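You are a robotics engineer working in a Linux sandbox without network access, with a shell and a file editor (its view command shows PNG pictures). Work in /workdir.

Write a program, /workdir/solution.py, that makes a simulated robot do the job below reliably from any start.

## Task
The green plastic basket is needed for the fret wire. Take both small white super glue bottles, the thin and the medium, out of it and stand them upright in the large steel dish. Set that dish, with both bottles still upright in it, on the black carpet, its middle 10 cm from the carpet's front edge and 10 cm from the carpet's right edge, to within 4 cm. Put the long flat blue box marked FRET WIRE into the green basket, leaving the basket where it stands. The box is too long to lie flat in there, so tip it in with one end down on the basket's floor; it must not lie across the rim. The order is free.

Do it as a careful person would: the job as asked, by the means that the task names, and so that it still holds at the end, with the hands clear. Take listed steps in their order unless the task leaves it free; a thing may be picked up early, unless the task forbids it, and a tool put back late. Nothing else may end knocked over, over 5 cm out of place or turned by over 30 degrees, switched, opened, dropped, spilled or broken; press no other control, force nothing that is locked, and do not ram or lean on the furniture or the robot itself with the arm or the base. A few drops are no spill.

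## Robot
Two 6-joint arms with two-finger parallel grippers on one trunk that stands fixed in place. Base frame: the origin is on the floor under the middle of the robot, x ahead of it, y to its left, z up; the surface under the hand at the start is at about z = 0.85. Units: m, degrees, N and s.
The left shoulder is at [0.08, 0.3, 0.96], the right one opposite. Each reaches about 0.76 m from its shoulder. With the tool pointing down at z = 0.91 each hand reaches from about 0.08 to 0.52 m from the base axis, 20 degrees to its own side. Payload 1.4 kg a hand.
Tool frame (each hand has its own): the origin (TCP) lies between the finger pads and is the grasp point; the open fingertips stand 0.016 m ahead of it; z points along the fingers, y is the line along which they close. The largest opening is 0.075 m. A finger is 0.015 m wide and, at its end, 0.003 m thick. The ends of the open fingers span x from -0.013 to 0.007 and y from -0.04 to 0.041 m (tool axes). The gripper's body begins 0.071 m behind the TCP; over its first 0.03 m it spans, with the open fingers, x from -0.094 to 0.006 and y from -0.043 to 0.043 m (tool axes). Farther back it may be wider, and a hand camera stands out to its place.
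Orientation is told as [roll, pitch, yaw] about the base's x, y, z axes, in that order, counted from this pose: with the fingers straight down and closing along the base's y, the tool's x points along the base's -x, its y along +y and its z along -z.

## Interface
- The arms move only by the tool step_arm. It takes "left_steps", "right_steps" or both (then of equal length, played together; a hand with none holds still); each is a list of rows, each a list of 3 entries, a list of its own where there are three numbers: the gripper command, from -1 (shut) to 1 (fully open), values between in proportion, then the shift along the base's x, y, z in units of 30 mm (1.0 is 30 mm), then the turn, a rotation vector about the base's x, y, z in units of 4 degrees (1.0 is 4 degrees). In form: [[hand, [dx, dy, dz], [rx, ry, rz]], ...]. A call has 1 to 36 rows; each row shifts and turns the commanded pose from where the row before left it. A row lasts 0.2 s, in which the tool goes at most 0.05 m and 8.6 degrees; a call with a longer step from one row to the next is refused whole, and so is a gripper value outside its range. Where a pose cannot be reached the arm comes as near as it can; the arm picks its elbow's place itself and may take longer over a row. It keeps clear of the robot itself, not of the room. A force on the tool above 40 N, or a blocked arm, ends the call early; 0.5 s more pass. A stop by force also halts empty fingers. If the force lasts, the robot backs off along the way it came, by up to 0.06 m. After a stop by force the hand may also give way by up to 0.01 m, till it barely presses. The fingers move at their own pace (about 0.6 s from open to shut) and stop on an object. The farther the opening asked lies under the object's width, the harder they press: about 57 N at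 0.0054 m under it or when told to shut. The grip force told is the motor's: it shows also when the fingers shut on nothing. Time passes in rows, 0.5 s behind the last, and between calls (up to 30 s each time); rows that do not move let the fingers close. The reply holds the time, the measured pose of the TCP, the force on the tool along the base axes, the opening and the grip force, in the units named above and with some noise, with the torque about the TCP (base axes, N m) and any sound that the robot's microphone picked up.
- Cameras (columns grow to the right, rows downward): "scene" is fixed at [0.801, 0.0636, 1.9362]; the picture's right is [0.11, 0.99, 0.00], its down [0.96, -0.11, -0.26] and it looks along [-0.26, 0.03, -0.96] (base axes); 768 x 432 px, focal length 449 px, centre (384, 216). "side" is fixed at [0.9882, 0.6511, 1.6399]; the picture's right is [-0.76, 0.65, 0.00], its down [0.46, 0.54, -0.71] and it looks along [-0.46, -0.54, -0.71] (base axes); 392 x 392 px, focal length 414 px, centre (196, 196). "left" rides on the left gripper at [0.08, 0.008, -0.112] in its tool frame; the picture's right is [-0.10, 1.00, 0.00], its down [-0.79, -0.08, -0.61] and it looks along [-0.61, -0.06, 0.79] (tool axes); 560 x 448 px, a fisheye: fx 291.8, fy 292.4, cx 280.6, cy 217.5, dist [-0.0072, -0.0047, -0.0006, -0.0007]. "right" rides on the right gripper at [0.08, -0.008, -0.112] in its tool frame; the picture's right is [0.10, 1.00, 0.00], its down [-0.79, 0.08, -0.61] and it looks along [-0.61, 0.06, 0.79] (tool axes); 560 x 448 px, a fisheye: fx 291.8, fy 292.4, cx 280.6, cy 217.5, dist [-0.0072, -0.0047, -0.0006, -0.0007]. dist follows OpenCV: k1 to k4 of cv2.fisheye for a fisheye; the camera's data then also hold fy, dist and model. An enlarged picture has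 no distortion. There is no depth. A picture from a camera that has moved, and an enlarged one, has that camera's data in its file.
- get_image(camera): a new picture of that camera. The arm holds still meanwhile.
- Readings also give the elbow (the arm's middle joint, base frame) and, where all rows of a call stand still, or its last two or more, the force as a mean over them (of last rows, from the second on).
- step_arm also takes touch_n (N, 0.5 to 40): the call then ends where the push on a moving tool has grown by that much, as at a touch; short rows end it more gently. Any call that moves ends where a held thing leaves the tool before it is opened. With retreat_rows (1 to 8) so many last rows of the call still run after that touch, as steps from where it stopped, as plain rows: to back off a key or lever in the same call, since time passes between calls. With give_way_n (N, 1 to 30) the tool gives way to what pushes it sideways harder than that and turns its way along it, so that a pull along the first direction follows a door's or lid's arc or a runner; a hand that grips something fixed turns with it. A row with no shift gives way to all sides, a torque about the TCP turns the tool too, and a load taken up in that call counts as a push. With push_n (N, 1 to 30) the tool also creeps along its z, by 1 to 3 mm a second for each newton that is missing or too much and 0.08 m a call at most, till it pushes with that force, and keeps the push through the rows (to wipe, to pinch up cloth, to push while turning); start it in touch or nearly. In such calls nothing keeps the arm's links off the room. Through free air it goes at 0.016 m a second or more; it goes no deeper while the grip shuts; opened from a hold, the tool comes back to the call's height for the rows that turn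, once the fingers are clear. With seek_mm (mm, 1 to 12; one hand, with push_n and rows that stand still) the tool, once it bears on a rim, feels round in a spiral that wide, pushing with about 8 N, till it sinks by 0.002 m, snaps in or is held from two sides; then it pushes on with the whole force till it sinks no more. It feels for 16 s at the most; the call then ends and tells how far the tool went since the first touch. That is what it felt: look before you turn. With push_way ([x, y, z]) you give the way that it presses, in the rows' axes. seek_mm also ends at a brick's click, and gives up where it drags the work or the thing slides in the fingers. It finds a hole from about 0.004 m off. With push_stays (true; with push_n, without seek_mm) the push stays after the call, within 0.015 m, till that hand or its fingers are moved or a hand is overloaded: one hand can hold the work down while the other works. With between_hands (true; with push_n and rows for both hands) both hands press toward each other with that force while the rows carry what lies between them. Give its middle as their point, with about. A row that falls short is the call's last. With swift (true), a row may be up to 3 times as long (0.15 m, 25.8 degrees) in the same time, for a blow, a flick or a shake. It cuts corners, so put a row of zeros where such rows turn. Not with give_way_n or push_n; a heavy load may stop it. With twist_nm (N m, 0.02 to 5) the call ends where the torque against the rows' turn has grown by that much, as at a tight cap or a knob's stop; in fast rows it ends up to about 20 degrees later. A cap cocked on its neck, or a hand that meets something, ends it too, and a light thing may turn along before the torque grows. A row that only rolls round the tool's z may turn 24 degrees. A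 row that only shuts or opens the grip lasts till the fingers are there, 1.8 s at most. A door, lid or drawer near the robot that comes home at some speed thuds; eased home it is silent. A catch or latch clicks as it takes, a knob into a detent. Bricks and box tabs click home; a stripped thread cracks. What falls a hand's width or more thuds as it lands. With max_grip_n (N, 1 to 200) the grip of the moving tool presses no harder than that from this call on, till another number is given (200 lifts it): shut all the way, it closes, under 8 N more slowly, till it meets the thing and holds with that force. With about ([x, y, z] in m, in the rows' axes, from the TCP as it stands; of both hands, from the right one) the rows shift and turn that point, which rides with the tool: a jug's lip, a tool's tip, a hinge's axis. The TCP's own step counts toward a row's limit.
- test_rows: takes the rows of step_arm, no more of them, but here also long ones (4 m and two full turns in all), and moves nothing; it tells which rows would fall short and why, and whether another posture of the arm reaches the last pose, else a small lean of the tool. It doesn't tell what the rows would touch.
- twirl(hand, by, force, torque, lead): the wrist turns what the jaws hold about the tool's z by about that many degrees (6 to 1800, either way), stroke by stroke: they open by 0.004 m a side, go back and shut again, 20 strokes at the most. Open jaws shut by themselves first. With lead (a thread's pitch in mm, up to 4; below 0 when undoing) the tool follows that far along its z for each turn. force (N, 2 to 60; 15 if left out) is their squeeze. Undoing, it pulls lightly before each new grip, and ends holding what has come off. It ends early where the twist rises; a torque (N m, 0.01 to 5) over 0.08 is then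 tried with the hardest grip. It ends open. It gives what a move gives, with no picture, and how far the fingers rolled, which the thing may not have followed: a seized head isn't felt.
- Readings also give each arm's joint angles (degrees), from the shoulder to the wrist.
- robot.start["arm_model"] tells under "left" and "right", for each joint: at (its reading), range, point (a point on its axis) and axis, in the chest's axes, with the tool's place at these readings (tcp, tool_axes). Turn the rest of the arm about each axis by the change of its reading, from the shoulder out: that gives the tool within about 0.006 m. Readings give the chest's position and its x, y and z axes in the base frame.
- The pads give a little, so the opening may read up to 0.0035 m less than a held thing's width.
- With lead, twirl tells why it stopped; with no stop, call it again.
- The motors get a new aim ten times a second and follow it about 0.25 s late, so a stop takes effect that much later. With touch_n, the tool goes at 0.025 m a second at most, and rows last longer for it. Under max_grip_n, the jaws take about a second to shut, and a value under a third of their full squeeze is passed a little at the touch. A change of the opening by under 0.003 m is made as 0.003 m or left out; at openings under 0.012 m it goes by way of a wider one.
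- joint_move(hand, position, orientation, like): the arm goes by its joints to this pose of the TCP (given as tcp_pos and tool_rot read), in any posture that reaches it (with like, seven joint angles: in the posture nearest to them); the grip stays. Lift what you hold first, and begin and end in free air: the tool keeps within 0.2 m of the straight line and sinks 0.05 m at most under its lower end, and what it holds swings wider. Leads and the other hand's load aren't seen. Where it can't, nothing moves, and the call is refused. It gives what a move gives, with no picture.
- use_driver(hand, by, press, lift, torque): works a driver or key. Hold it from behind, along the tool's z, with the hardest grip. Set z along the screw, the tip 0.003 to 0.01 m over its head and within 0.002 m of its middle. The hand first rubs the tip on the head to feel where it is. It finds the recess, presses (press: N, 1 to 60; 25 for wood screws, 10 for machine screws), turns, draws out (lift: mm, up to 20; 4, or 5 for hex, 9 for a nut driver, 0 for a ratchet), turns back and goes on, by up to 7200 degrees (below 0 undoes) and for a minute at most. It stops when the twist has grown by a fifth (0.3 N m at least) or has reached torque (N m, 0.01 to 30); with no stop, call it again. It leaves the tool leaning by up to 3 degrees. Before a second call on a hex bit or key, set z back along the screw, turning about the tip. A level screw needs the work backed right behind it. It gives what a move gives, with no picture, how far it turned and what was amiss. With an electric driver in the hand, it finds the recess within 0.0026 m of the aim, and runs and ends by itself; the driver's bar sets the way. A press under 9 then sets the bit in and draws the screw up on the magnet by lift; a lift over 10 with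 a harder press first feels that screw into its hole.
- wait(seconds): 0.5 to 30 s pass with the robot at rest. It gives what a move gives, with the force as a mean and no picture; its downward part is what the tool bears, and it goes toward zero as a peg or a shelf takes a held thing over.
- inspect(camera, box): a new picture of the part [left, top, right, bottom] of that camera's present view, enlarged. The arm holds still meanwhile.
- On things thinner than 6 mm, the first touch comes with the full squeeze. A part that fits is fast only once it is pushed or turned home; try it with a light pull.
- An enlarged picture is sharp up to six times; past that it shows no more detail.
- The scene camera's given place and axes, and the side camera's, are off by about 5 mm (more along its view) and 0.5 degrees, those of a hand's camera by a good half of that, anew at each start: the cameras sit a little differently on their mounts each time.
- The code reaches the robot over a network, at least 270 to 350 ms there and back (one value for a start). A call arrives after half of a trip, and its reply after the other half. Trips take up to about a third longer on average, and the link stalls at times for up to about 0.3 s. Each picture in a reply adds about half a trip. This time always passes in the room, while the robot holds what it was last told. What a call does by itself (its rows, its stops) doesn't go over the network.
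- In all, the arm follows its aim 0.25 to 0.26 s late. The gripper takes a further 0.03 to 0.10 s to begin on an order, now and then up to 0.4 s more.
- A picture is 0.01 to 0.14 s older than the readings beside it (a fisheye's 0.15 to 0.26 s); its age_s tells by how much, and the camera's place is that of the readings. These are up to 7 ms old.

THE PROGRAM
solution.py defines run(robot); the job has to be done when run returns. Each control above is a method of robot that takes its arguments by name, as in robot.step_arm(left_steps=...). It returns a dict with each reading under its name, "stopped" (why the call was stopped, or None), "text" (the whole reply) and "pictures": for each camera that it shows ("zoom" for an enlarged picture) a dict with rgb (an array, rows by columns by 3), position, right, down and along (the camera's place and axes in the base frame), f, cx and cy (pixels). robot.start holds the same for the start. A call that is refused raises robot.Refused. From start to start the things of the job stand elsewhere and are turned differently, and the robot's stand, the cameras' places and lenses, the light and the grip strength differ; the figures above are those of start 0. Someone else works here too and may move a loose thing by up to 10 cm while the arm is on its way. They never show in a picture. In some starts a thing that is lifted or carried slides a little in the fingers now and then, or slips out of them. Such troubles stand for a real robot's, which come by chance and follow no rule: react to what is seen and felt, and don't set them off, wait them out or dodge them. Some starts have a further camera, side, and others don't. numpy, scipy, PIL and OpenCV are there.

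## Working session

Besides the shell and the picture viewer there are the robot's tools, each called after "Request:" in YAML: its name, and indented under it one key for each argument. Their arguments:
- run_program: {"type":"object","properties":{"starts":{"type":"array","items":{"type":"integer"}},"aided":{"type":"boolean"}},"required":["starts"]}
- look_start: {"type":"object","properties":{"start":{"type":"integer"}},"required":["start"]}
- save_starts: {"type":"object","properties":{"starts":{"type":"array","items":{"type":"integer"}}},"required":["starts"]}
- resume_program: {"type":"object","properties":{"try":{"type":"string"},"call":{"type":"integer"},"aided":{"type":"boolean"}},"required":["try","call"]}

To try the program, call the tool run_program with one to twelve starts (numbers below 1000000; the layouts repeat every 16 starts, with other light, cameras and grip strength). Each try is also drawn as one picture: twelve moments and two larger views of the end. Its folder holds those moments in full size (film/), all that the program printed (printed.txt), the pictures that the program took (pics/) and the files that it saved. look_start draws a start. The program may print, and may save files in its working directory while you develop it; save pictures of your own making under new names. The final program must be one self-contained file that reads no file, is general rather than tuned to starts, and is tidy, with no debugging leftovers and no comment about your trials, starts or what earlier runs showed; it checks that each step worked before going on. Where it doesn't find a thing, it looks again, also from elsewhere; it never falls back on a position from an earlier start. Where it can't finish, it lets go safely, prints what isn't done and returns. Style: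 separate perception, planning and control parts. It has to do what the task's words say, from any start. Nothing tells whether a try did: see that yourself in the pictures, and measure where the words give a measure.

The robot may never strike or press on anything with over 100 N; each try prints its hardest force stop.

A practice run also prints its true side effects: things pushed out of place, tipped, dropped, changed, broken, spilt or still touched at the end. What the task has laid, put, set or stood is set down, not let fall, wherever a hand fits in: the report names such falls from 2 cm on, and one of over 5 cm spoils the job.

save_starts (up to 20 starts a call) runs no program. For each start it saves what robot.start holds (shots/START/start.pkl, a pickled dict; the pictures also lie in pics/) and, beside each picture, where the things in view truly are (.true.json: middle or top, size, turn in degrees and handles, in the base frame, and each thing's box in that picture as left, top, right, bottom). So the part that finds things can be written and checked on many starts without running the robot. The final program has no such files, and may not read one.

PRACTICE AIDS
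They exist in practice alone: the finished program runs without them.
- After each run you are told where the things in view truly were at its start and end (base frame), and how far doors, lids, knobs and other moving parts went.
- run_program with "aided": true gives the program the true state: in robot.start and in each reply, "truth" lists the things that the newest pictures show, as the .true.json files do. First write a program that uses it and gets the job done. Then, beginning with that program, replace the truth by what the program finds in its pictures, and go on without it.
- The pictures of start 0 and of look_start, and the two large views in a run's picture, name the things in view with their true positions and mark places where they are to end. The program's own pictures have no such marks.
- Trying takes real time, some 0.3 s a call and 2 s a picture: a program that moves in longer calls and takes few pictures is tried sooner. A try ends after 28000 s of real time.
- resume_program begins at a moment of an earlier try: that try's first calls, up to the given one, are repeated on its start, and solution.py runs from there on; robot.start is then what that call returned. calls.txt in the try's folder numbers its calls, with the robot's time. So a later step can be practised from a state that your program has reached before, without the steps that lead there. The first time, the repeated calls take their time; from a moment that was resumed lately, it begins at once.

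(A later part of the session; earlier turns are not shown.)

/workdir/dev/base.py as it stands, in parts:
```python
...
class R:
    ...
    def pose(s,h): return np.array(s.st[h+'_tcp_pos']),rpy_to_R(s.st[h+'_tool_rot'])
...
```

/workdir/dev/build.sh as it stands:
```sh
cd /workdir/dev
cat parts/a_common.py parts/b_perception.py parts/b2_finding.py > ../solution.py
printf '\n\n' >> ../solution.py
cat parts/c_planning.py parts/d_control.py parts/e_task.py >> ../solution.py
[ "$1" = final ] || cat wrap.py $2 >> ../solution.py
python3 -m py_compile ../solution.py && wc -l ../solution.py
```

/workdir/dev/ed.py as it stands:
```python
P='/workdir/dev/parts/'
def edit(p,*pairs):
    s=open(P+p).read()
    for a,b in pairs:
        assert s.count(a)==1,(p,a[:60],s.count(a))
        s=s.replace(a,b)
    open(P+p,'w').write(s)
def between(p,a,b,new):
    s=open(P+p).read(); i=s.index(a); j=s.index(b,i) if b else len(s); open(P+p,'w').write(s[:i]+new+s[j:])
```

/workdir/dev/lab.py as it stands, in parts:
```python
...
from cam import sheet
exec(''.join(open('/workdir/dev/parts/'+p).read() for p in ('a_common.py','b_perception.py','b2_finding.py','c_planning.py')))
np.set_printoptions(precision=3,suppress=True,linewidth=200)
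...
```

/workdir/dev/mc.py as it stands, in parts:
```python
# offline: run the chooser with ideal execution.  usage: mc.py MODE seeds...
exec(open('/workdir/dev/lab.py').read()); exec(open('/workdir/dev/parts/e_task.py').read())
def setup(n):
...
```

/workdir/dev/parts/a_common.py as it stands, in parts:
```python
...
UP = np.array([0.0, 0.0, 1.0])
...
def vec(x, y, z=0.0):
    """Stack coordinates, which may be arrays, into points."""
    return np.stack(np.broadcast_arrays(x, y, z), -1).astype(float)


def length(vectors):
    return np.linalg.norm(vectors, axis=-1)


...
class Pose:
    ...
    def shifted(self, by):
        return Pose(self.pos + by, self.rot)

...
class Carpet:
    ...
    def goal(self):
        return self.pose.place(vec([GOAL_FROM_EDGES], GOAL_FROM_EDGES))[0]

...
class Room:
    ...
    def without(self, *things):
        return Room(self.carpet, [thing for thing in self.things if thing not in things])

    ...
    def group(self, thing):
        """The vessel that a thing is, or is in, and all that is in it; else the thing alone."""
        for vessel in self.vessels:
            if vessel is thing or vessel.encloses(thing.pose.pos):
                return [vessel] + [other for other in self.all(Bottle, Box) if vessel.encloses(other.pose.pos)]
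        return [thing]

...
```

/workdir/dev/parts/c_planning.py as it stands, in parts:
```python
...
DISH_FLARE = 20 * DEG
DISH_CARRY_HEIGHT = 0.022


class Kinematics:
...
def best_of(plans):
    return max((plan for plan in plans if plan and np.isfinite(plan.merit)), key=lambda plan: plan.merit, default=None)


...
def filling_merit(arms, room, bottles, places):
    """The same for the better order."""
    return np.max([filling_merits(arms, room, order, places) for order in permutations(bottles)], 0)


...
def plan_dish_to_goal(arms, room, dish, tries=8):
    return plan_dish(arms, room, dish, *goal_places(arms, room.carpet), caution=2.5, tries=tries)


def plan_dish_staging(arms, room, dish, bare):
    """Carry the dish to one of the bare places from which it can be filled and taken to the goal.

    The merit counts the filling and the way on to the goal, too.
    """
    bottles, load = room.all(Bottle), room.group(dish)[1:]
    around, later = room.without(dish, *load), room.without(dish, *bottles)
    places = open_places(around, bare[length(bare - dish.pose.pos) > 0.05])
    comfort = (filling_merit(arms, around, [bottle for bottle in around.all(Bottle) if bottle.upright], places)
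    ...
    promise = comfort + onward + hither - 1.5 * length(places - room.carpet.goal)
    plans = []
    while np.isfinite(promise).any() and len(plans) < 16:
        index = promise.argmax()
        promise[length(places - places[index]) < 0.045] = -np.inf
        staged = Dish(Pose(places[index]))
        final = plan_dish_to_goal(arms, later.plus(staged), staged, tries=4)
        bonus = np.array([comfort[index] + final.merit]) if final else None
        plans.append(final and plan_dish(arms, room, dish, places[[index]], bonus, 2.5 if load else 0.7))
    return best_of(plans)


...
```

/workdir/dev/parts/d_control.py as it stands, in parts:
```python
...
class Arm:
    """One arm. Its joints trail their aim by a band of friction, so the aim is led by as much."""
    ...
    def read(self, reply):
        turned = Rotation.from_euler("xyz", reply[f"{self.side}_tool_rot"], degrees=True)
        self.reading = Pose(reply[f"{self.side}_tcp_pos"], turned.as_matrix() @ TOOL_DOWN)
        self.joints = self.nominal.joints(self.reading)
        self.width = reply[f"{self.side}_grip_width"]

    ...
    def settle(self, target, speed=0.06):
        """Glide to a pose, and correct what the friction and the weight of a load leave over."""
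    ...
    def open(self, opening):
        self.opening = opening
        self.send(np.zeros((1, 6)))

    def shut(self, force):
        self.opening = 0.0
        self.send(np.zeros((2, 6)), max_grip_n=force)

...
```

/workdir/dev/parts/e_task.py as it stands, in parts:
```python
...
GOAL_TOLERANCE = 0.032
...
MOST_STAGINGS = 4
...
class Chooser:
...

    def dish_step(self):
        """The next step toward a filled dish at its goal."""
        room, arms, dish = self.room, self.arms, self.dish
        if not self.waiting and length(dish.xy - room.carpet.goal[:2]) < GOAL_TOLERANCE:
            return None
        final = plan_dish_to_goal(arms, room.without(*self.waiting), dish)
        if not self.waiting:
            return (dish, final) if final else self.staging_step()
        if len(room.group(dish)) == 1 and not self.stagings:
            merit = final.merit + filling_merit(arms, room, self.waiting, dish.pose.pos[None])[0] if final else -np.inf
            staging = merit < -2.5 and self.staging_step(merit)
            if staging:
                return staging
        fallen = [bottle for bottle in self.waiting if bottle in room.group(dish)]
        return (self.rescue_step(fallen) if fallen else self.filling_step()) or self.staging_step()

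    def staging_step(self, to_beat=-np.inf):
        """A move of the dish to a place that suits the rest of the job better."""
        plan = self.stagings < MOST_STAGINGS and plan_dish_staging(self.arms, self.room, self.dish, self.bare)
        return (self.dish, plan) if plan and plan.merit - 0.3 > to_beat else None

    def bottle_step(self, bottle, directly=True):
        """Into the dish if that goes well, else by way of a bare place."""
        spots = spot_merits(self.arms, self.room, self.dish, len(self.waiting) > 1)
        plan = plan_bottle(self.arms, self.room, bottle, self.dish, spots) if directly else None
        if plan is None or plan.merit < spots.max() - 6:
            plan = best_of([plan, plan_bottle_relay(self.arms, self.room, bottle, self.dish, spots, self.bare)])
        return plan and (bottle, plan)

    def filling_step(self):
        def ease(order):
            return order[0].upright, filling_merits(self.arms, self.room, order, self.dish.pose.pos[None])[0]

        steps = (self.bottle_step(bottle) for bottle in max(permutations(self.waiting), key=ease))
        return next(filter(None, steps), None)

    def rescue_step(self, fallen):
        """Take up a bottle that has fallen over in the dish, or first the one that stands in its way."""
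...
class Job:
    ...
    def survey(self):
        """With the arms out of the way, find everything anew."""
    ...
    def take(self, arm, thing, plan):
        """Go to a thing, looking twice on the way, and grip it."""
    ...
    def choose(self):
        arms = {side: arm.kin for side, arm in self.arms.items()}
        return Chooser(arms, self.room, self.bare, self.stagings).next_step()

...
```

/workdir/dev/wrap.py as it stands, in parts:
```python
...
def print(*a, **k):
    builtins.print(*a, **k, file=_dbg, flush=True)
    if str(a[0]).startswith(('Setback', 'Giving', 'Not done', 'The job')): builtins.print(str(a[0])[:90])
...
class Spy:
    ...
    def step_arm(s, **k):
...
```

```bash
cd /workdir && cat > /tmp/e.py <<'EOF'
exec(open('/workdir/dev/ed.py').read())
between('e_task.py','    def dish_step(self):','    def bottle_step(self','''    def dish_step(self):
        """The next step toward a filled dish at its goal."""
        room, dish = self.room, self.dish
        if not self.waiting and length(dish.xy - room.carpet.goal[:2]) < GOAL_TOLERANCE:
            return None
        carry = self.filled_dish_plan()
        if not self.waiting:
            return carry and (dish, carry)
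        if len(room.group(dish)) == 1 and not self.stagings:
            filling = filling_merit(self.arms, room, self.waiting, dish.pose.pos[None])[0]
            merit = carry.merit + filling if carry else -np.inf
            staging = merit < -2.5 and self.staging_plan(room, EMPTY_CAUTION)
            if staging and staging.merit - 0.3 > merit:
                return dish, staging
        fallen = [bottle for bottle in self.waiting if bottle in room.group(dish)]
        step = self.rescue_step(fallen) if fallen else self.filling_step()
        staging = not step and self.staging_plan(room, FILLED_CAUTION)
        return (dish, staging) if staging else step

    def staging_plan(self, room, caution):
        """A move of the dish to a place that suits the rest of the job better."""
        return plan_dish_staging(self.arms, room, self.dish, self.bare, caution) if self.stagings < MOST_STAGINGS else None

    def filled_dish_plan(self):
        """Where the dish goes once it is filled: straight to its goal, or to a place between."""
        room = self.room.without(*self.waiting)
        direct = plan_dish_to_goal(self.arms, room, self.dish)
        between = (direct is None or direct.merit < -4) and self.staging_plan(room, FILLED_CAUTION)
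        return best_of([direct, between and replace(between, merit=between.merit - 1)])

''')
edit('c_planning.py',('def plan_dish_staging(arms, room, dish, bare):','def plan_dish_staging(arms, room, dish, bare, caution):'),
('bonus, 2.5 if load else 0.7))','bonus, caution))'),
('caution=2.5, tries=tries)','FILLED_CAUTION, tries)'),
('DISH_CARRY_HEIGHT = 0.022\n','DISH_CARRY_HEIGHT = 0.022\nEMPTY_CAUTION, FILLED_CAUTION = 0.7, 2.5\n'))
EOF
python3 /tmp/e.py && (time (python3 dev/mc.py plain 0 2 4 6 8 10 12 14 > /tmp/a.txt 2>&1 & python3 dev/mc.py plain 1 3 5 7 9 11 13 15 > /tmp/b.txt 2>&1; wait)); cat /tmp/a.txt /tmp/b.txt
```

```text
plain 0 OK disR>(0.47 -0.07) -5.0 top22 over0 30s | botL -1.6 | botL -0.7 | disL -2.5 top35 over0 | boxL -0.6
plain 2 OK botR -1.8 51s | botR -0.5 21s | disL -5.7 top88 over0 22s | boxL -0.6
plain 4 OK disR>(0.42 -0.09) -2.5 top22 over0 29s | botL -0.7 | botL -0.1 | disL -1.4 top28 over0 | boxL -0.5
plain 6 OK disR>(0.42 -0.09) -2.3 top22 over0 32s | botL -0.7 | botL -1.1 | disL -1.2 top28 over0 | boxL -0.3
plain 8 OK disL>(0.54 0.32) -4.5 top47 over0 44s | botL -1.7 | botL -0.3 | disL -1.4 top28 over0 | boxL -0.7
plain 10 OK botR -0.6 59s | botR -0.0 23s | disR>(0.61 -0.02) -3.1 top22 over0 23s | disL -0.8 top28 over0 | boxL -1.0
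plain 12 OK botR -1.6 26s | botR -0.3 | disR>(0.66 -0.02) -4.1 top22 over0 | disL -1.6 top28 over0 | boxL -0.8
plain 14 OK botR -1.6 30s | botR -0.3 | disR>(0.66 -0.07) -4.1 top22 over0 | disL -1.7 top28 over0 | boxL -0.9
plain 1 OK botR -1.6 43s | botR -0.3 | disR>(0.66 -0.02) -4.2 top22 over0 | disL -2.7 top28 over0 | boxL -0.7
plain 3 OK disR>(0.42 -0.09) -2.4 top22 over0 24s | botL -0.7 | botL -1.1 | disL -1.3 top28 over0 | boxL -0.7
plain 5 OK botL -0.9 | botL -0.2 | disL -1.0 top28 over0 | boxL -0.6
plain 7 OK botR -0.6 | botR -0.1 | disR -1.5 top28 over0 | boxL -0.4
plain 9 OK botR -0.8 35s | botR -0.2 | disL -1.6 top28 over0 | boxL -0.3
plain 11 OK botR -1.1 29s | botR -0.3 | disL -1.3 top28 over0 | boxL -0.6
plain 13 OK disL>(0.54 0.41) -8.3 top107 over0 38s | botL -1.6 | botL -0.3 | disL -3.2 top28 over0 | boxL -0.7
plain 15 OK botR -1.6 35s | botR -0.3 | disR>(0.66 -0.02) -4.2 top22 over0 | disL -2.7 top28 over0 | boxL -0.7
real	7m47.602s
user	12m46.228s
sys	0m45.272s
```

```bash
cd /workdir && cat > dev/summ.py <<'EOF'
import sys,glob,re
for d in sorted(glob.glob('/workdir/runs/'+sys.argv[1]),key=lambda s:(s.split('/')[-1][:3],int(s.split('start')[-1]))):
    try: L=open(d+'/debug.txt').read().splitlines()
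    except FileNotFoundError: print(d,'no debug'); continue
    out=[]
    for l in L:
        if l.startswith('PLAN'): p=l.split(); out.append('\n  %s %s m%s'%(p[1],p[2][0].upper(),p[4])+(' top'+l.split('top ')[1][:5] if 'top' in l else ''))
        elif 'align' in l: out.append('a%s/%s%s'%(l.split('change ')[1].split('.')[0],l.split(' q ')[1][1:4] if l.split(' q ')[1][0]=='0' else '1','' if ' ok ' in l else 'NO'))
        elif 'borne' in l: out.append('b%.0f'%(1000*float(l.split()[2])))
        elif 'TRUE down' in l: out.append('down(%s)'%','.join(x.split()[-1][1:] for x in l.split('|')))
        elif 'grip' in l and l.startswith('   grip'): out.append('g'+l.split(']')[1].replace(' q ','/').strip())
        elif 'STOP' in l: out.append('<'+l.strip()[5:90]+'>')
        elif l.startswith(('Setback','Giving','Not','The job')) or 'confirms' in l or 'PUT BACK' in l: out.append('<'+l.strip()[:70]+'>')
    print(d.split('/')[-1],' '.join(out))
EOF
sh dev/build.sh
```

```text
2070 ../solution.py
```

Request:
run_program:
  starts: [5,44,15]
  aided: true

```text
start 5: the program ran to its end; ended at 307 s after 148 calls; force stops 0; side effects: none; picture: runs/011_start5/film.png
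truly, at the start (base frame, m): thin super glue bottle middle [0.452, 0.186, 0.883], turned -90.0 degrees; parts dish top [0.468, -0.002, 0.864], turned 175.0 degrees; medium super glue bottle middle [0.452, 0.126, 0.883], turned -90.0 degrees; steel parts dish middle [0.468, -0.002, 0.871], turned 175.0 degrees; black bench carpet top [0.74, 0.35, 0.856], turned -90.0 degrees; fret wire box middle [0.35, 0.52, 0.857], turned -172.0 degrees; used battery box middle [0.452, 0.156, 0.885], turned -90.0 degrees; glue nozzle cap middle [0.452, 0.186, 0.94], turned -90.0 degrees; glue nozzle cap middle [0.452, 0.126, 0.938], turned -90.0 degrees
truly, at the end (base frame, m): thin super glue bottle middle [0.683, 0.245, 0.899], turned -57.0 degrees; parts dish top [0.684, 0.217, 0.87], turned 168.0 degrees; medium super glue bottle middle [0.684, 0.189, 0.899], turned -14.0 degrees; steel parts dish middle [0.684, 0.217, 0.877], turned 168.0 degrees; black bench carpet top [0.74, 0.35, 0.856], turned -90.0 degrees; fret wire box middle [0.451, 0.145, 0.899], turned 0.0 degrees; used battery box middle [0.452, 0.156, 0.885], turned -90.0 degrees
truly, parts that move: multimeter dial turns from 0 (shut) to 180 (open) degrees: 0 at the start, 0 to 0 on the way, 0 at the end
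The job is done.

start 44: the program ran to its end; ended at 414 s after 186 calls; force stops 0; side effects: none; picture: runs/011_start44/film.png
truly, at the start (base frame, m): thin super glue bottle middle [0.502, -0.021, 0.883], turned -90.0 degrees; parts dish top [0.532, -0.298, 0.864], turned -40.0 degrees; medium super glue bottle middle [0.502, -0.081, 0.883], turned -90.0 degrees; steel parts dish middle [0.532, -0.298, 0.871], turned -40.0 degrees; black bench carpet top [0.79, 0.3, 0.856], turned -90.0 degrees; fret wire box middle [0.475, 0.324, 0.857], turned 171.0 degrees; used battery box middle [0.502, -0.051, 0.885], turned -90.0 degrees; glue nozzle cap middle [0.502, -0.081, 0.938], turned -90.0 degrees; glue nozzle cap middle [0.502, -0.021, 0.94], turned -90.0 degrees
truly, at the end (base frame, m): thin super glue bottle middle [0.718, 0.174, 0.899], turned -180.0 degrees; parts dish top [0.739, 0.184, 0.87], turned -19.0 degrees; medium super glue bottle middle [0.766, 0.194, 0.899], turned 179.0 degrees; steel parts dish middle [0.739, 0.184, 0.877], turned -19.0 degrees; black bench carpet top [0.79, 0.3, 0.856], turned -90.0 degrees; fret wire box middle [0.501, -0.062, 0.899], turned 0.0 degrees; used battery box middle [0.502, -0.051, 0.885], turned -90.0 degrees
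truly, parts that move: multimeter dial turns from 0 (shut) to 180 (open) degrees: 0 at the start, 0 to 0 on the way, 0 at the end
The job is done.

start 15: the program ran to its end; ended at 425 s after 183 calls; force stops 0; side effects: none; picture: runs/011_start15/film.png
truly, at the start (base frame, m): thin super glue bottle middle [0.502, -0.007, 0.883], turned -90.0 degrees; parts dish top [0.57, -0.24, 0.864], turned 162.0 degrees; medium super glue bottle middle [0.502, -0.067, 0.883], turned -90.0 degrees; steel parts dish middle [0.57, -0.24, 0.871], turned 162.0 degrees; black bench carpet top [0.79, 0.3, 0.856], turned -90.0 degrees; fret wire box middle [0.448, 0.27, 0.857], turned -122.0 degrees; used battery box middle [0.502, -0.037, 0.885], turned -90.0 degrees; glue nozzle cap middle [0.502, -0.067, 0.938], turned -90.0 degrees; glue nozzle cap middle [0.502, -0.007, 0.94], turned -90.0 degrees
truly, at the end (base frame, m): thin super glue bottle middle [0.715, 0.164, 0.899], turned 122.0 degrees; parts dish top [0.734, 0.178, 0.87], turned 150.0 degrees; medium super glue bottle middle [0.756, 0.198, 0.899], turned 178.0 degrees; steel parts dish middle [0.734, 0.178, 0.877], turned 150.0 degrees; black bench carpet top [0.79, 0.3, 0.856], turned -90.0 degrees; fret wire box middle [0.523, -0.037, 0.908], turned -90.0 degrees; used battery box middle [0.502, -0.037, 0.885], turned -90.0 degrees
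truly, parts that move: multimeter dial turns from 0 (shut) to 180 (open) degrees: 0 at the start, 0 to 0 on the way, 0 at the end
The job is done.
```

```bash
cd /workdir && python3 dev/summ.py '011*'
```

```text
011_start5 
  bottle L m-0.90 a3/.93 a1/.77 a5/.96 b1 down(3,0,0,0,0) 
  bottle L m-0.10 a2/.95 a1/.80 a6/.88 b-1 down(0,0,0,0,0) 
  dish L m-1.03 top0.878 a2/.86 a0/.87 b-0 down(3,3,3,0,0) 
  box L m-0.39 a3/.96 a8/.96 a1/.91 b2 g-0.3/0.93 a3/.94 b-2 down(0,0,0,33,0) <The job is done.>
011_start15 
  bottle R m-1.37 a14/.94 a2/.92 a6/.95 b-2 down(0,0,0,0,0) 
  bottle R m-0.22 a3/.95 a0/.62 a3/.89 b1 down(1,0,0,0,0) 
  dish R m-4.42 top0.872 a2/.81 a1/.75 b5 down(3,3,3,0,0) 
  dish L m-2.48 top0.878 a11/.82 a1/.73 b4 down(2,2,2,0,0) 
  box L m-0.63 a10/.96 a4/.96 a2/.96 b6 g0.4/0.96 a3/.85 b-2 down(0,0,0,44,0) <The job is done.>
011_start44 
  bottle R m-1.50 a8/.96 a1/.92 a9/.98 b-2 down(0,3,0,0,0) 
  bottle R m-0.27 a6/.92 a3/.93 a6/.91 b-0 down(0,0,0,0,0) 
  dish R m-4.24 top0.872 a3/.88 a0/.82 b1 down(5,5,5,0,0) 
  dish L m-1.58 top0.878 a16/.79 a0/.74 b3 down(3,3,3,0,0) 
  box L m-0.67 a14/.94 a17/.82 a1/.96 b5 g0.8/0.95 a3/.84 b1 down(0,0,0,37,0) <The job is done.>
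```

View /workdir/runs/011_start15/film.png

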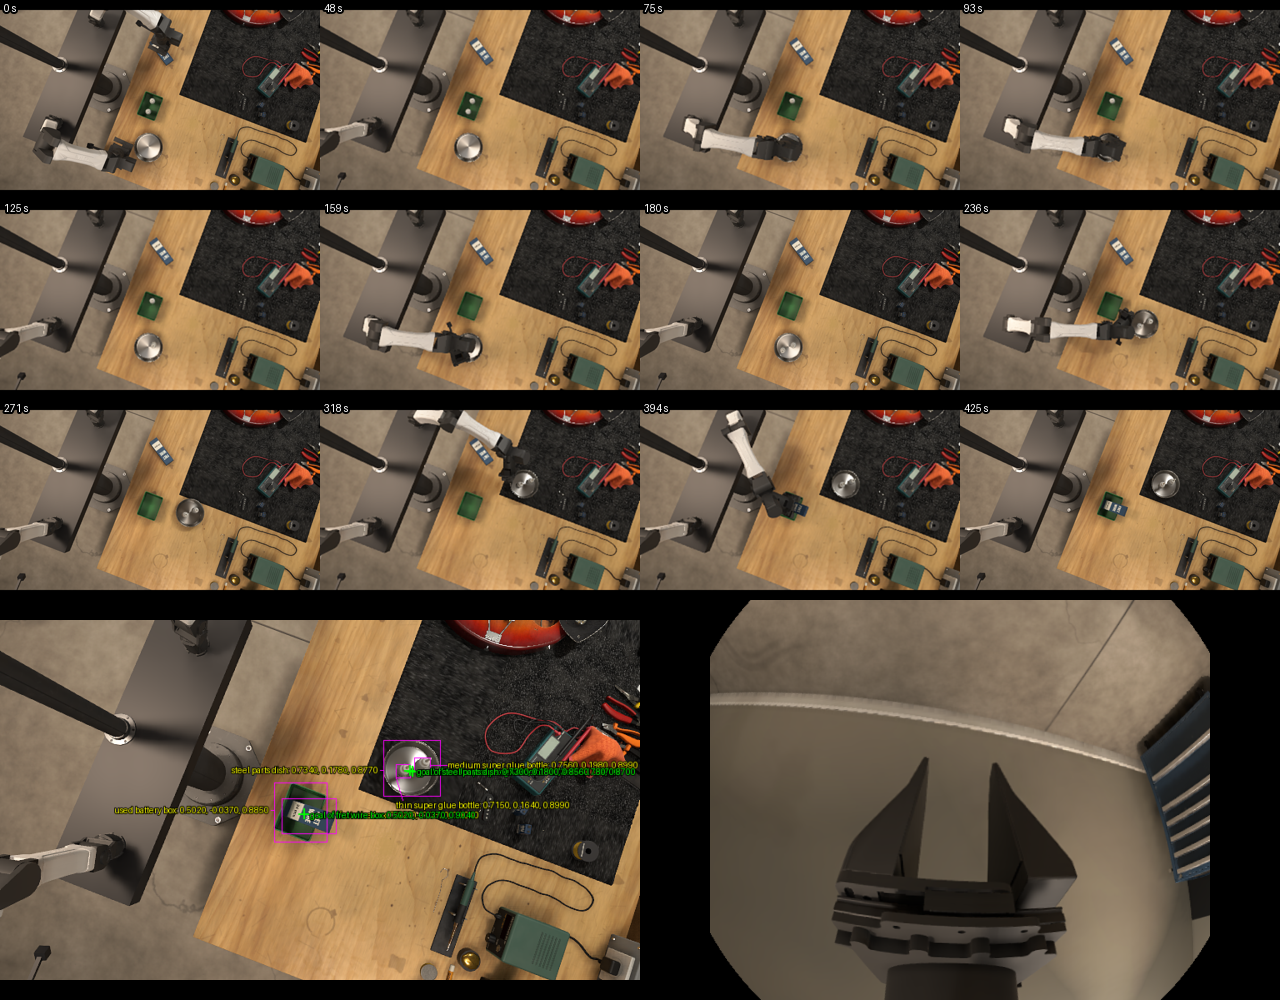

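```bash
cd /workdir && (timeout 570 python3 dev/mc.py dish2 1 2 3 4 5 6 7 8 > /tmp/a.txt 2>&1 & timeout 570 python3 dev/mc.py dish1 9 10 11 12 13 14 15 16 > /tmp/b.txt 2>&1; wait); cat /tmp/a.txt /tmp/b.txt
```

```text
dish2 1 STUCK botL>(0.47 0.20) -14.6 | botL>(0.54 0.13) -18.4 | botL -10.9 | botL>(0.54 0.13) -0.7 | botL>(0.54 0.13) -0.7 | botL>(0.54 0.13) -0.7 | botL>(0.54 0.13) -0.7 | botL>(0.54 0.13) -0.7 | botL>(0.54 0.13) -0.7
dish2 2 OK botL>(0.55 0.23 lie) -23.3 | botL>(0.54 0.41) -28.2 | botL -10.7 | botL -3.7 | disL -1.2 top28 over0 | boxL -0.6
dish2 3 OK botL>(0.44 -0.07) -15.7 | botL>(0.44 -0.07) -34.9 | botL -11.5 | botL -3.4 | boxL -0.7
dish2 4 OK botL>(0.42 0.25) -19.6 | botL>(0.42 0.25) -15.8 | botR -13.0 | botR -4.1 | disL -1.7 top28 over0 | boxL -0.5
dish2 5 OK botL>(0.66 0.39) -14.3 | botL>(0.44 0.28 lie) -24.2 | botL -10.2 | botL -3.4 | boxL -0.6
dish2 6 OK botR>(0.42 -0.07) -17.0 | botR -12.1 | botL -0.4 | disL -0.8 top28 over0 | boxL -0.3
dish2 7 OK disR>(0.52 -0.21) -3.1 top28 over0 22s | botR>(0.44 -0.35) -4.4 | botR>(0.53 -0.42 lie) -10.2 | botR -0.0 | botR -3.2 | disR -1.4 top28 over0 | boxL -0.4
dish2 8 OK botR>(0.54 -0.11) -20.4 | disR>(0.47 -0.23) -4.4 top22 over0 41s | botR -7.0 | botR 0.0 | disL -2.9 top35 over0 | boxL -0.7
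dish1 9 OK botL>(0.44 0.25) -3.5 | botL -3.0 | boxL -0.3
dish1 10 OK botR>(0.56 -0.23) -7.0 26s | botR -1.4 22s | disR>(0.61 -0.02) -2.9 top22 over0 25s | disL -0.9 top28 over0 | boxL -1.0
dish1 11 OK botL>(0.42 0.41) -6.9 | botL -0.3 | boxL -0.6
dish1 12 OK disR>(0.49 0.13) -4.6 top47 over0 25s | botL>(0.71 0.27) -2.8 | disL>(0.54 0.15) -3.6 top22 over0 | disL>(0.49 0.13) -2.6 top22 over0 | boxL -1.1 | botL>(0.49 0.25 lie) -23.4 | botL -0.8 | botL -3.0 | disL -1.4 top28 over0
dish1 13 STUCK disL>(0.52 0.39) -6.7 top28 over0 | disL>(0.47 0.41) -3.8 top22 over0 21s | disL>(0.52 0.39) -3.8 top22 over0 | boxL -0.7
dish1 14 OK botL -5.6 | disL -1.4 top28 over0 | boxL -0.9
dish1 15 OK botL -2.5 | boxL -0.7
dish1 16 OK botR>(0.54 -0.19) -1.5 | botR -14.7 | botR -0.4 | disR>(0.52 -0.07) -4.4 top22 over0 | disL -3.0 top28 over0 | boxL -0.6
```

```bash
cd /workdir && ls runs | tr '\n' ' '; echo; ls runs/011_start5 runs/009_start42; for d in runs/00[5-9]* runs/01*; do f=$d/debug.txt; [ -f $f ] || f=$d/printed.txt; echo "$(basename $d) plans=$(grep -c '^PLAN' $f) $(grep -E '^(PLAN|Setback)' $f | awk '/^PLAN/{k=$2} /^Setback/{print k": "substr($0,10,60)}' | tr '\n' ';')"; done
```

```text
002_start0 003_start0 004_start7 005_start12 005_start7 006_start0 006_start13 006_start3 006_start4 007_start16 007_start17 007_start18 007_start20 007_start23 007_start29 008_start32 008_start33 008_start39 009_start40 009_start41 009_start42 009_start43 009_start44 009_start45 009_start46 009_start47 009_start50 009_start51 009_start52 009_start53 010_start42 010_start52 011_start15 011_start44 011_start5 
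runs/009_start42:
calls.txt
debug.txt
film
film.png
log.pkl
pics
printed.txt
solution.py

runs/011_start5:
calls.txt
debug.txt
film
film.png
log.pkl
pics
printed.txt
solution.py
steps.txt
005_start12 plans=0 
005_start7 plans=0 
006_start0 plans=8 
006_start13 plans=6 
006_start3 plans=6 
006_start4 plans=8 
007_start16 plans=5 
007_start17 plans=6 
007_start18 plans=4 
007_start20 plans=6 
007_start23 plans=9 
007_start29 plans=2 
008_start32 plans=6 
008_start33 plans=11 
008_start39 plans=9 
009_start40 plans=5 
009_start41 plans=4 
009_start42 plans=2 bottle: the right arm stopped in row 7 (right hand): the force on th;
009_start43 plans=4 
009_start44 plans=5 
009_start45 plans=9 dish: the right arm stopped in row 6 (right hand): the held thing ;
009_start46 plans=4 dish: the right arm stopped in row 11 (right hand): the held thing;
009_start47 plans=18 dish: the right arm cannot reach the pose.;dish: the right arm cannot reach the pose.;dish: the right arm cannot reach the pose.;dish: the right arm cannot reach the pose.;dish: the right arm cannot reach the pose.;dish: the right arm cannot reach the pose.;dish: the right arm cannot reach the pose.;dish: the right arm cannot reach the pose.;dish: the right arm cannot reach the pose.;dish: the right arm cannot reach the pose.;dish: the right arm cannot reach the pose.;dish: the right arm cannot reach the pose.;dish: the right arm cannot reach the pose.;dish: the right arm cannot reach the pose.;dish: the right arm cannot reach the pose.;dish: the right arm stopped in row 12 (right hand): the held thing;dish: the right arm stopped in row 20 (right hand): the held thing;dish: the right arm cannot reach the pose.;
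009_start50 plans=1 
009_start51 plans=5 
009_start52 plans=9 bottle: the left arm stopped in row 6 (left hand): the held thing le;box: the left arm stopped in row 26 (left hand): the held thing l;
009_start53 plans=5 box: the left arm stopped in row 4 (left hand): the held thing le;
010_start42 plans=5 
010_start52 plans=5 
011_start15 plans=5 
011_start44 plans=5 
011_start5 plans=4 
```

```bash
cd /workdir && head -3 runs/009_start45/calls.txt; for d in runs/00[5-9]* runs/01*; do n=$(grep -c -i 'held thing' $d/calls.txt $d/printed.txt $d/debug.txt 2>/dev/null | cut -d: -f2 | tr '\n' ' '); echo -n "$(basename $d):$n| "; done; echo; grep -v align runs/009_start45/debug.txt | cut -c1-230 | head -60
```

```text
1 2.1 s step_arm
2 4.4 s step_arm
3 9.0 s step_arm
005_start12:0 0 | 005_start7:0 0 | 006_start0:0 0 | 006_start13:0 0 | 006_start3:0 0 | 006_start4:0 0 | 007_start16:0 0 | 007_start17:0 0 | 007_start18:0 0 | 007_start20:0 0 | 007_start23:0 1 | 007_start29:0 2 | 008_start32:0 0 | 008_start33:0 0 | 008_start39:0 0 | 009_start40:0 0 0 | 009_start41:0 0 0 | 009_start42:0 1 1 | 009_start43:0 0 0 | 009_start44:0 0 0 | 009_start45:0 1 1 | 009_start46:0 1 1 | 009_start47:0 2 2 | 009_start50:0 0 0 | 009_start51:0 0 0 | 009_start52:0 2 2 | 009_start53:0 1 1 | 010_start42:0 0 0 | 010_start52:0 0 0 | 011_start15:0 0 0 | 011_start44:0 0 0 | 011_start5:0 0 0 | 
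    basket [0.504 0.02 ] q 0.63 s 0.137
    dish [ 0.528 -0.232] q 0.99 s 0.409
    box [0.572 0.168] q 0.76 s 0.113
    bottle find_standing_bottle q 0.92 s 0.135
    bottle find_standing_bottle q 0.94 s 0.110
SURVEY call 8 bas[0.505 0.017] dis[ 0.529 -0.235] box[0.555 0.197] bot[0.505 0.049] bot[ 0.505 -0.01 ] goal [0.729 0.02 ]
   TRUE thin  [0.502, 0.064, 0.883] y-90 t0 | mediu [0.502, 0.004, 0.883] y-90 t0 | steel [0.526, -0.225, 0.871] y-166 t0 | fret  [0.553, 0.217, 0.857] y-140 t0 | used  [0.502, 0.034, 0.885] y-90 t0
   direct merit -7.36
PLAN bottle right merit -2.00 open 0.043 tilt 35 [28. 45. 50. 60. 25. 41.] -> [ 0.543 -0.21   0.864] [ 16.  35.  63.  58. -26. -45.]  cpu 20
   width 0.0274
   TRUE above thin  [0.502, 0.064, 0.883] y-90 t0 | mediu [0.532, -0.195, 0.937] y163 t4 | steel [0.526, -0.225, 0.871] y-166 t0 | fret  [0.553, 0.217, 0.857] y-140 t0 | used  [0.502, 0.034, 0.885] y-90 t0
   borne at 0.0017 [1, 1, 5, 8, 12]
   TRUE down thin  [0.502, 0.064, 0.883] y-90 t0 | mediu [0.535, -0.197, 0.893] y164 t1 | steel [0.526, -0.225, 0.871] y-166 t0 | fret  [0.553, 0.217, 0.857] y-140 t0 | used  [0.502, 0.034, 0.885] y-90 t0
    basket [0.504 0.016] q 0.61 s 0.137
    dish [ 0.528 -0.232] q 0.98 s 0.397
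    box [0.572 0.168] q 0.77 s 0.109
    bottle find_standing_bottle q 0.91 s 0.131
    bottle find_standing_bottle q 0.38 s -0.003
    bottle find_standing_bottle q 0.91 s 0.096
SURVEY call 39 bas[0.505 0.017] dis[ 0.529 -0.235] box[0.555 0.197] bot[0.505 0.049] bot[ 0.537 -0.207] goal [0.729 0.02 ]
   TRUE thin  [0.502, 0.064, 0.883] y-90 t0 | mediu [0.534, -0.197, 0.893] y164 t0 | steel [0.526, -0.225, 0.871] y-166 t0 | fret  [0.553, 0.217, 0.857] y-140 t0 | used  [0.502, 0.034, 0.885] y-90 t0
PLAN bottle right merit -0.76 open 0.043 tilt 45 [32. 46. 51. 49. 31. 37.] -> [ 0.524 -0.264  0.864] [ 7. 17. 96. 22. -8. -8.]  cpu 31
   width 0.0274
   TRUE above thin  [0.518, -0.252, 0.934] y-176 t1 | mediu [0.534, -0.197, 0.893] y164 t0 | steel [0.526, -0.225, 0.871] y-166 t0 | fret  [0.553, 0.217, 0.857] y-140 t0 | used  [0.502, 0.034, 0.885] y-90 t0
   borne at 0.0010 [-1, 0, 3, 7, 11]
   TRUE down thin  [0.527, -0.253, 0.893] y-176 t0 | mediu [0.534, -0.197, 0.893] y164 t0 | steel [0.526, -0.225, 0.871] y-166 t0 | fret  [0.553, 0.217, 0.857] y-140 t0 | used  [0.502, 0.034, 0.885] y-90 t0
    basket [0.504 0.02 ] q 0.62 s 0.137
    dish [ 0.528 -0.232] q 0.98 s 0.387
    box [0.572 0.168] q 0.77 s 0.111
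    bottle find_standing_bottle q 0.34 s -0.010
    bottle find_standing_bottle q 0.91 s 0.089
    bottle find_standing_bottle q 0.90 s 0.070
SURVEY call 69 bas[0.505 0.017] dis[ 0.529 -0.235] box[0.555 0.197] bot[ 0.537 -0.207] bot[ 0.53  -0.262] goal [0.729 0.02 ]
   TRUE thin  [0.527, -0.253, 0.893] y-176 t0 | mediu [0.534, -0.197, 0.893] y164 t0 | steel [0.526, -0.225, 0.871] y-166 t0 | fret  [0.553, 0.217, 0.857] y-140 t0 | used  [0.502, 0.034, 0.885] y-90 t0
PLAN dish right merit -4.61 open 0.036 tilt 53 [  2.  11. 114.  16.  39.  63.] -> [0.711 0.011 0.856] [27. 65. 25. 40. 21. 42.] top 0.878 cpu 42
   width 0.0043
Setback: the right arm stopped in row 6 (right hand): the held thing left the tool; the commanded pose is now the measured one.
   TRUE setback thin  [0.629, -0.168, 0.883] y130 t79 | mediu [0.612, -0.126, 0.887] y-167 t69 | steel [0.611, -0.16, 0.871] y-156 t0 | fret  [0.553, 0.217, 0.857] y-140 t0 | used  [0.502, 0.034, 0.885] y-90 t0
    basket [0.504 0.02 ] q 0.62 s 0.136
    dish [ 0.608 -0.168] q 0.93 s 0.293
    box [0.572 0.168] q 0.80 s 0.110
    bottle find_standing_bottle q 0.30 s -0.012
    bottle find_standing_bottle q 0.35 s 0.003
    bottle find_bottle q 0.34 s 0.004
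    bottle find_bottle q 0.84 s 0.133
    bottle find_bottle q 0.88 s 0.122
SURVEY call 94 bas[0.505 0.017] dis[ 0.612 -0.171] box[0.555 0.197] bot[ 0.605 -0.161]t60 bot[ 0.607 -0.197]t86 goal [0.729 0.02 ]
   TRUE thin  [0.629, -0.168, 0.883] y130 t79 | mediu [0.612, -0.126, 0.887] y-167 t69 | steel [0.611, -0.16, 0.871] y-156 t0 | fret  [0.553, 0.217, 0.857] y-140 t0 | used  [0.502, 0.034, 0.885] y-90 t0
PLAN bottle right merit -11.49 open 0.037 tilt 31 [20. 52. 37. 59. -2. 42.] -> [ 0.459 -0.292  0.864] [ 16.  21.  94.  61.  -9. 111.]  cpu 69
   width 0.0281
   TRUE above thin  [0.629, -0.168, 0.883] y130 t79 | mediu [0.439, -0.253, 0.913] y166 t97 | steel [0.611, -0.16, 0.871] y-156 t0 | fret  [0.553, 0.217, 0.857] y-140 t0 | used  [0.502, 0.034, 0.885] y-90 t0
   borne at -0.0051 [0, 0, 0, 4, 7, 10, 13]
   TRUE down thin  [0.629, -0.168, 0.883] y130 t79 | mediu [0.443, -0.257, 0.865] y-152 t92 | steel [0.611, -0.16, 0.871] y-156 t0 | fret  [0.553, 0.217, 0.857] y-140 t0 | used  [0.502, 0.034, 0.885] y-90 t0
    basket [0.504 0.02 ] q 0.64 s 0.136
    dish [ 0.608 -0.168] q 0.94 s 0.346
    box [0.572 0.168] q 0.80 s 0.108
    bottle find_standing_bottle q 0.36 s -0.004
    bottle find_standing_bottle q 0.39 s 0.004
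    bottle find_bottle q 0.49 s 0.000
    bottle find_bottle q 0.88 s 0.112
```

```bash
cd /workdir && grep -E 'SURVEY|PLAN' runs/011_start5/debug.txt | cut -c1-150; grep -E 'carry|lower_onto|feel_down' runs/011_start5/steps.txt | grep -n -A14 'settle<carry_dish' | cut -c1-250 | sed 's/| fret.*//' | head -32; for s in 42 52 53 46 47; do grep -B1 -A1 'held thing' runs/009_start$s/debug.txt | cut -c1-210; done
```

```text
SURVEY call 8 bas[0.454 0.144] dis[ 0.468 -0.013] box[0.356 0.506] bot[0.454 0.175] bot[0.453 0.115] goal [0.68  0.219]
PLAN bottle left merit -0.90 open 0.043 tilt 25 [-14.  27.  75.  67. -22. -62.] -> [0.463 0.016 0.864] t0 [-35.  37.  57.  60.   0.   0.]  cpu 6
SURVEY call 36 bas[0.454 0.144] dis[ 0.468 -0.013] box[0.356 0.506] bot[0.453 0.115] bot[0.464 0.017] goal [0.68  0.219]
PLAN bottle left merit -0.10 open 0.043 tilt 35 [-17.  26.  78.  59. -33. -63.] -> [ 0.463 -0.042  0.864] t0 [-44.  40.  55.  56.  23.  39.]  cpu 13
SURVEY call 64 bas[0.454 0.144] dis[ 0.468 -0.013] box[0.356 0.506] bot[ 0.47  -0.043] bot[0.464 0.016] goal [0.68  0.219]
PLAN dish left merit -1.03 open 0.036 tilt 25 [-46.  23.  87.  42.  -2. -56.] -> [0.68  0.219 0.856] t0 [ -6.  47.  47.  65. -17. -94.] top 0.878 cpu 
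SURVEY call 105 bas[0.454 0.144] dis[0.684 0.203] box[0.356 0.506] bot[0.684 0.175] bot[0.684 0.232] goal [0.68  0.219]
PLAN box left merit -0.39 open 0.075 tilt 5 [43. 28. 82. 66.  3. 55.] -> [0.453 0.12  0.901] t36 [-14.  26.  74.  66. -40. -72.]  cpu 24
SURVEY call 148 bas[0.454 0.144] dis[0.684 0.203] box[0.453 0.13 ]t30 bot[0.684 0.175] bot[0.684 0.232] goal [0.68  0.219]
21:75 l settle<carry_dish<move 7 t165 [0.384 0.007 0.899] w0.0050 F [-0.  2. -7.]  # thin [0.448 0.027 0.897] y-56 t4 | medi [0.45 -0.031 0.895] y-13 t4 | stee [0.451 -0.001 0.874] y168 t4 
22:76 l settle<carry_dish<move 6 t167 [0.39  0.003 0.906] w0.0050 F [-0.  1. -6.]  # thin [0.454 0.023 0.905] y-56 t2 | medi [0.456 -0.035 0.903] y-13 t2 | stee [0.457 -0.006 0.882] y168 t2 
23:77 l settle<carry_dish<move 4 t168 [0.392 0.001 0.91 ] w0.0050 F [-1. -0. -7.]  # thin [0.456 0.021 0.909] y-56 t2 | medi [0.458 -0.037 0.907] y-13 t2 | stee [0.459 -0.007 0.886] y168 t2 
24:78 l settle<carry_dish<move 3 t170 [ 0.394 -0.     0.913] w0.0050 F [-1.  1. -7.]  # thin [0.458 0.02 0.913] y-56 t1 | medi [0.46 -0.038 0.912] y-13 t1 | stee [0.462 -0.009 0.89] y168 t1 
25-79 l carry<carry_dish<move 6 t172 [ 0.438 -0.01   0.914] w0.0050 F [-6.  4. -6.]  # thin [0.5 0.008 0.915] y-56 t0 | medi [0.502 -0.05 0.915] y-13 t0 | stee [0.504 -0.021 0.893] y168 t0 
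26-80 l carry<carry_dish<move 7 t174 [0.484 0.008 0.914] w0.0050 F [-7.  4. -7.]  # thin [0.546 0.024 0.915] y-56 t1 | medi [0.547 -0.034 0.915] y-13 t1 | stee [0.549 -0.005 0.893] y168 t1 
27-81 l carry<carry_dish<move 8 t177 [0.527 0.055 0.916] w0.0050 F [-8.  4. -6.]  # thin [0.589 0.07 0.917] y-56 t0 | medi [0.591 0.012 0.917] y-13 t0 | stee [0.592 0.041 0.895] y168 t0 
28-82 l carry<carry_dish<move 10 t179 [0.57  0.13  0.915] w0.0050 F [-0. -1. -4.]  # thin [0.631 0.143 0.917] y-55 t1 | medi [0.634 0.085 0.917] y-12 t1 | stee [0.635 0.114 0.895] y169 t1 
29-83 l carry<carry_dish<move 13 t183 [0.614 0.232 0.919] w0.0050 F [ 7.  0. -2.]  # thin [0.675 0.244 0.921] y-55 t1 | medi [0.677 0.185 0.922] y-12 t1 | stee [0.679 0.214 0.899] y168 t1 
30-84 l settle<lower_onto<move 3 t184 [0.613 0.235 0.906] w0.0050 F [ 5. -0. -3.]  # thin [0.674 0.246 0.907] y-55 t1 | medi [0.676 0.188 0.908] y-12 t1 | stee [0.678 0.217 0.885] y169 t1 
31-85 l settle<lower_onto<move 2 t186 [0.612 0.236 0.905] w0.0050 F [-9.  0. -7.]  # thin [0.674 0.246 0.907] y-56 t1 | medi [0.675 0.188 0.907] y-13 t1 | stee [0.677 0.217 0.885] y168 t1 
32-86 l settle<lower_onto<move 2 t187 [0.614 0.234 0.911] w0.0050 F [ 6. -0. -4.]  # thin [0.675 0.246 0.913] y-56 t1 | medi [0.677 0.187 0.913] y-13 t1 | stee [0.679 0.216 0.891] y168 t1 
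33-87 l feel_down<lower_onto<move 4 t188 [0.614 0.236 0.902] w0.0050 F [ 4.  0. -3.]  # thin [0.675 0.247 0.905] y-56 t1 | medi [0.677 0.189 0.905] y-13 t1 | stee [0.679 0.218 0.883] y168 t1 
34-88 l feel_down<lower_onto<move 3 t190 [0.613 0.237 0.897] w0.0050 F [-3.  0. -2.]  # thin [0.674 0.247 0.9] y-56 t1 | medi [0.676 0.189 0.899] y-13 t1 | stee [0.678 0.218 0.877] y168 t1 
35-89 l feel_down<lower_onto<move 3 t192 [0.613 0.237 0.897] w0.0050 F [ 7. -1.  1.]  # thin [0.674 0.247 0.9] y-56 t1 | medi [0.676 0.189 0.9] y-13 t1 | stee [0.678 0.218 0.878] y168 t1 
36-90 l feel_down<lower_onto<move 3 t193 [0.612 0.236 0.896] w0.0050 F [-7. -0. -1.]  # thin [0.674 0.247 0.9] y-56 t1 | medi [0.676 0.189 0.9] y-13 t1 | stee [0.678 0.218 0.878] y168 t1 
37-91 l feel_down<lower_onto<move 3 t194 [0.612 0.237 0.896] w0.0050 F [ 7. -2.  3.]  # thin [0.674 0.247 0.9] y-56 t1 | medi [0.675 0.189 0.9] y-13 t1 | stee [0.678 0.218 0.878] y168 t1 
38-92 l feel_down<lower_onto<move 3 t196 [0.612 0.236 0.896] w0.0050 F [ 5. -0.  5.]  # thin [0.674 0.247 0.9] y-56 t2 | medi [0.675 0.189 0.9] y-13 t2 | stee [0.678 0.218 0.878] y168 t2 
   TRUE setback thin  [0.452, -0.064, 0.883] y-90 t0 | mediu [0.456, -0.132, 0.884] y-79 t8 | steel [0.415, 0.068, 0.871] y-29 t0 | fret  [0.536, 0.145, 0.857] y6 t0 | used  [0.452, -0.094, 0.885] y-90 t0
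Giving up: the right arm stopped in row 7 (right hand): the held thing left the tool; the commanded pose is now the measured one.
   TRUE setback thin  [0.452, -0.064, 0.883] y-90 t0 | mediu [0.457, -0.13, 0.883] y-80 t0 | steel [0.415, 0.068, 0.871] y-29 t0 | fret  [0.536, 0.145, 0.857] y6 t0 | used  [0.452, -0.094, 0.885] y-90 t0
   width 0.0281
Setback: the left arm stopped in row 6 (left hand): the held thing left the tool; the commanded pose is now the measured one.
   TRUE setback thin  [0.698, 0.263, 0.899] y-129 t0 | mediu [0.643, 0.195, 0.899] y-47 t0 | steel [0.676, 0.229, 0.877] y-41 t0 | fret  [0.459, 0.398, 0.857] y169 t0 | used  [0.452, 0.087, 0.885] y-90 t0
--
   width 0.0489
Setback: the left arm stopped in row 26 (left hand): the held thing left the tool; the commanded pose is now the measured one.
   TRUE setback thin  [0.698, 0.263, 0.899] y-129 t0 | mediu [0.643, 0.195, 0.899] y-47 t0 | steel [0.676, 0.229, 0.877] y-41 t0 | fret  [0.493, 0.181, 0.86] y64 t2 | used  [0.453, 0.079, 0.885] y-93 t0
   width 0.049
Setback: the left arm stopped in row 4 (left hand): the held thing left the tool; the commanded pose is now the measured one.
   TRUE setback thin  [0.683, 0.248, 0.899] y-103 t0 | mediu [0.673, 0.19, 0.899] y-12 t0 | steel [0.68, 0.222, 0.877] y165 t0 | fret  [0.349, 0.524, 0.857] y-172 t0 | used  [0.452, 0.156, 0.885] y-90 t0
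   width 0.0038
Setback: the right arm stopped in row 11 (right hand): the held thing left the tool; the commanded pose is now the measured one.
   TRUE setback thin  [0.502, -0.077, 0.883] y-90 t0 | mediu [0.502, -0.137, 0.883] y-90 t0 | steel [0.542, -0.336, 0.871] y86 t0 | fret  [0.453, 0.235, 0.857] y128 t0 | used  [0.502, -0.107, 0.885] y-90 t0
   width 0.0051
Setback: the right arm stopped in row 12 (right hand): the held thing left the tool; the commanded pose is now the measured one.
   TRUE setback thin  [0.502, -0.007, 0.883] y-90 t0 | mediu [0.502, -0.067, 0.883] y-90 t0 | steel [0.632, -0.136, 0.871] y154 t0 | fret  [0.448, 0.27, 0.857] y-122 t0 | used  [0.502, -0.037, 0.885] y-90 t0
--
   width 0.0047
Setback: the right arm stopped in row 20 (right hand): the held thing left the tool; the commanded pose is now the measured one.
   TRUE setback thin  [0.492, 0.002, 0.883] y-95 t0 | mediu [0.493, -0.062, 0.883] y-94 t0 | steel [0.604, -0.147, 0.871] y153 t0 | fret  [0.448, 0.27, 0.857] y-122 t0 | used  [0.488, -0.027, 0.885] y-96 t0
```

```bash
cd /workdir && cat > dev/x_drop.py <<'EOF'

def run(robot):
    global SPY
    SPY = Spy(robot)
    st = pickle.load(open('/workdir/shots/5/start.pkl', 'rb'))
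    builtins.print(sorted(robot.start.keys()))
    SPY.start = {**st, **robot.start, 'pictures': st['pictures']}
    job = Job(SPY); job.survey(); thing, plan = job.choose(); arm = job.arms[plan.side]
    job.take(arm, thing, plan); base = arm.tool; k = 0
    def tr(tag): builtins.print(tag, ' '.join('%s %s t%s' % (t['name'][:4], t['centre'], t['tilt']) for t in SPY.last if 'centre' in t and any(n in t['name'] for n in ('glue bottle', 'steel'))))
    for h in (.008, .008, .012, .012, .016, .016, .02, .02, .024, .024, .028, .028, .035, .035):
        k += 1
        try:
            arm.settle(base.shifted(h * UP), .025); tr('up %.0f' % (h * 1000))
            way = vec(.03 * (1 if k % 2 else -1), 0)
            rows = np.zeros((6, 6)); rows[:, :3] = way / 5; rows[5] = 0
            steps = (rows / Arm.ROW_UNITS).tolist()
            r = SPY.step_arm(**{arm.side + '_steps': [[-1 if i < 2 else -0.55, s[:3], s[3:]] for i, s in enumerate(steps)]}); arm.read(r); arm.aim = arm.joints + arm.lead; arm.opening = .017
            tr('   dropped'); base = base.shifted(way)
            if max(t['tilt'] for t in SPY.last if 'glue bottle' in t['name']) > 30: break
            arm.open(.03); arm.settle(base); arm.shut(40)
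        except Setback as e: builtins.print(e); break
EOF
sh dev/build.sh x x_drop.py
```

```text
2092 ../solution.py
```

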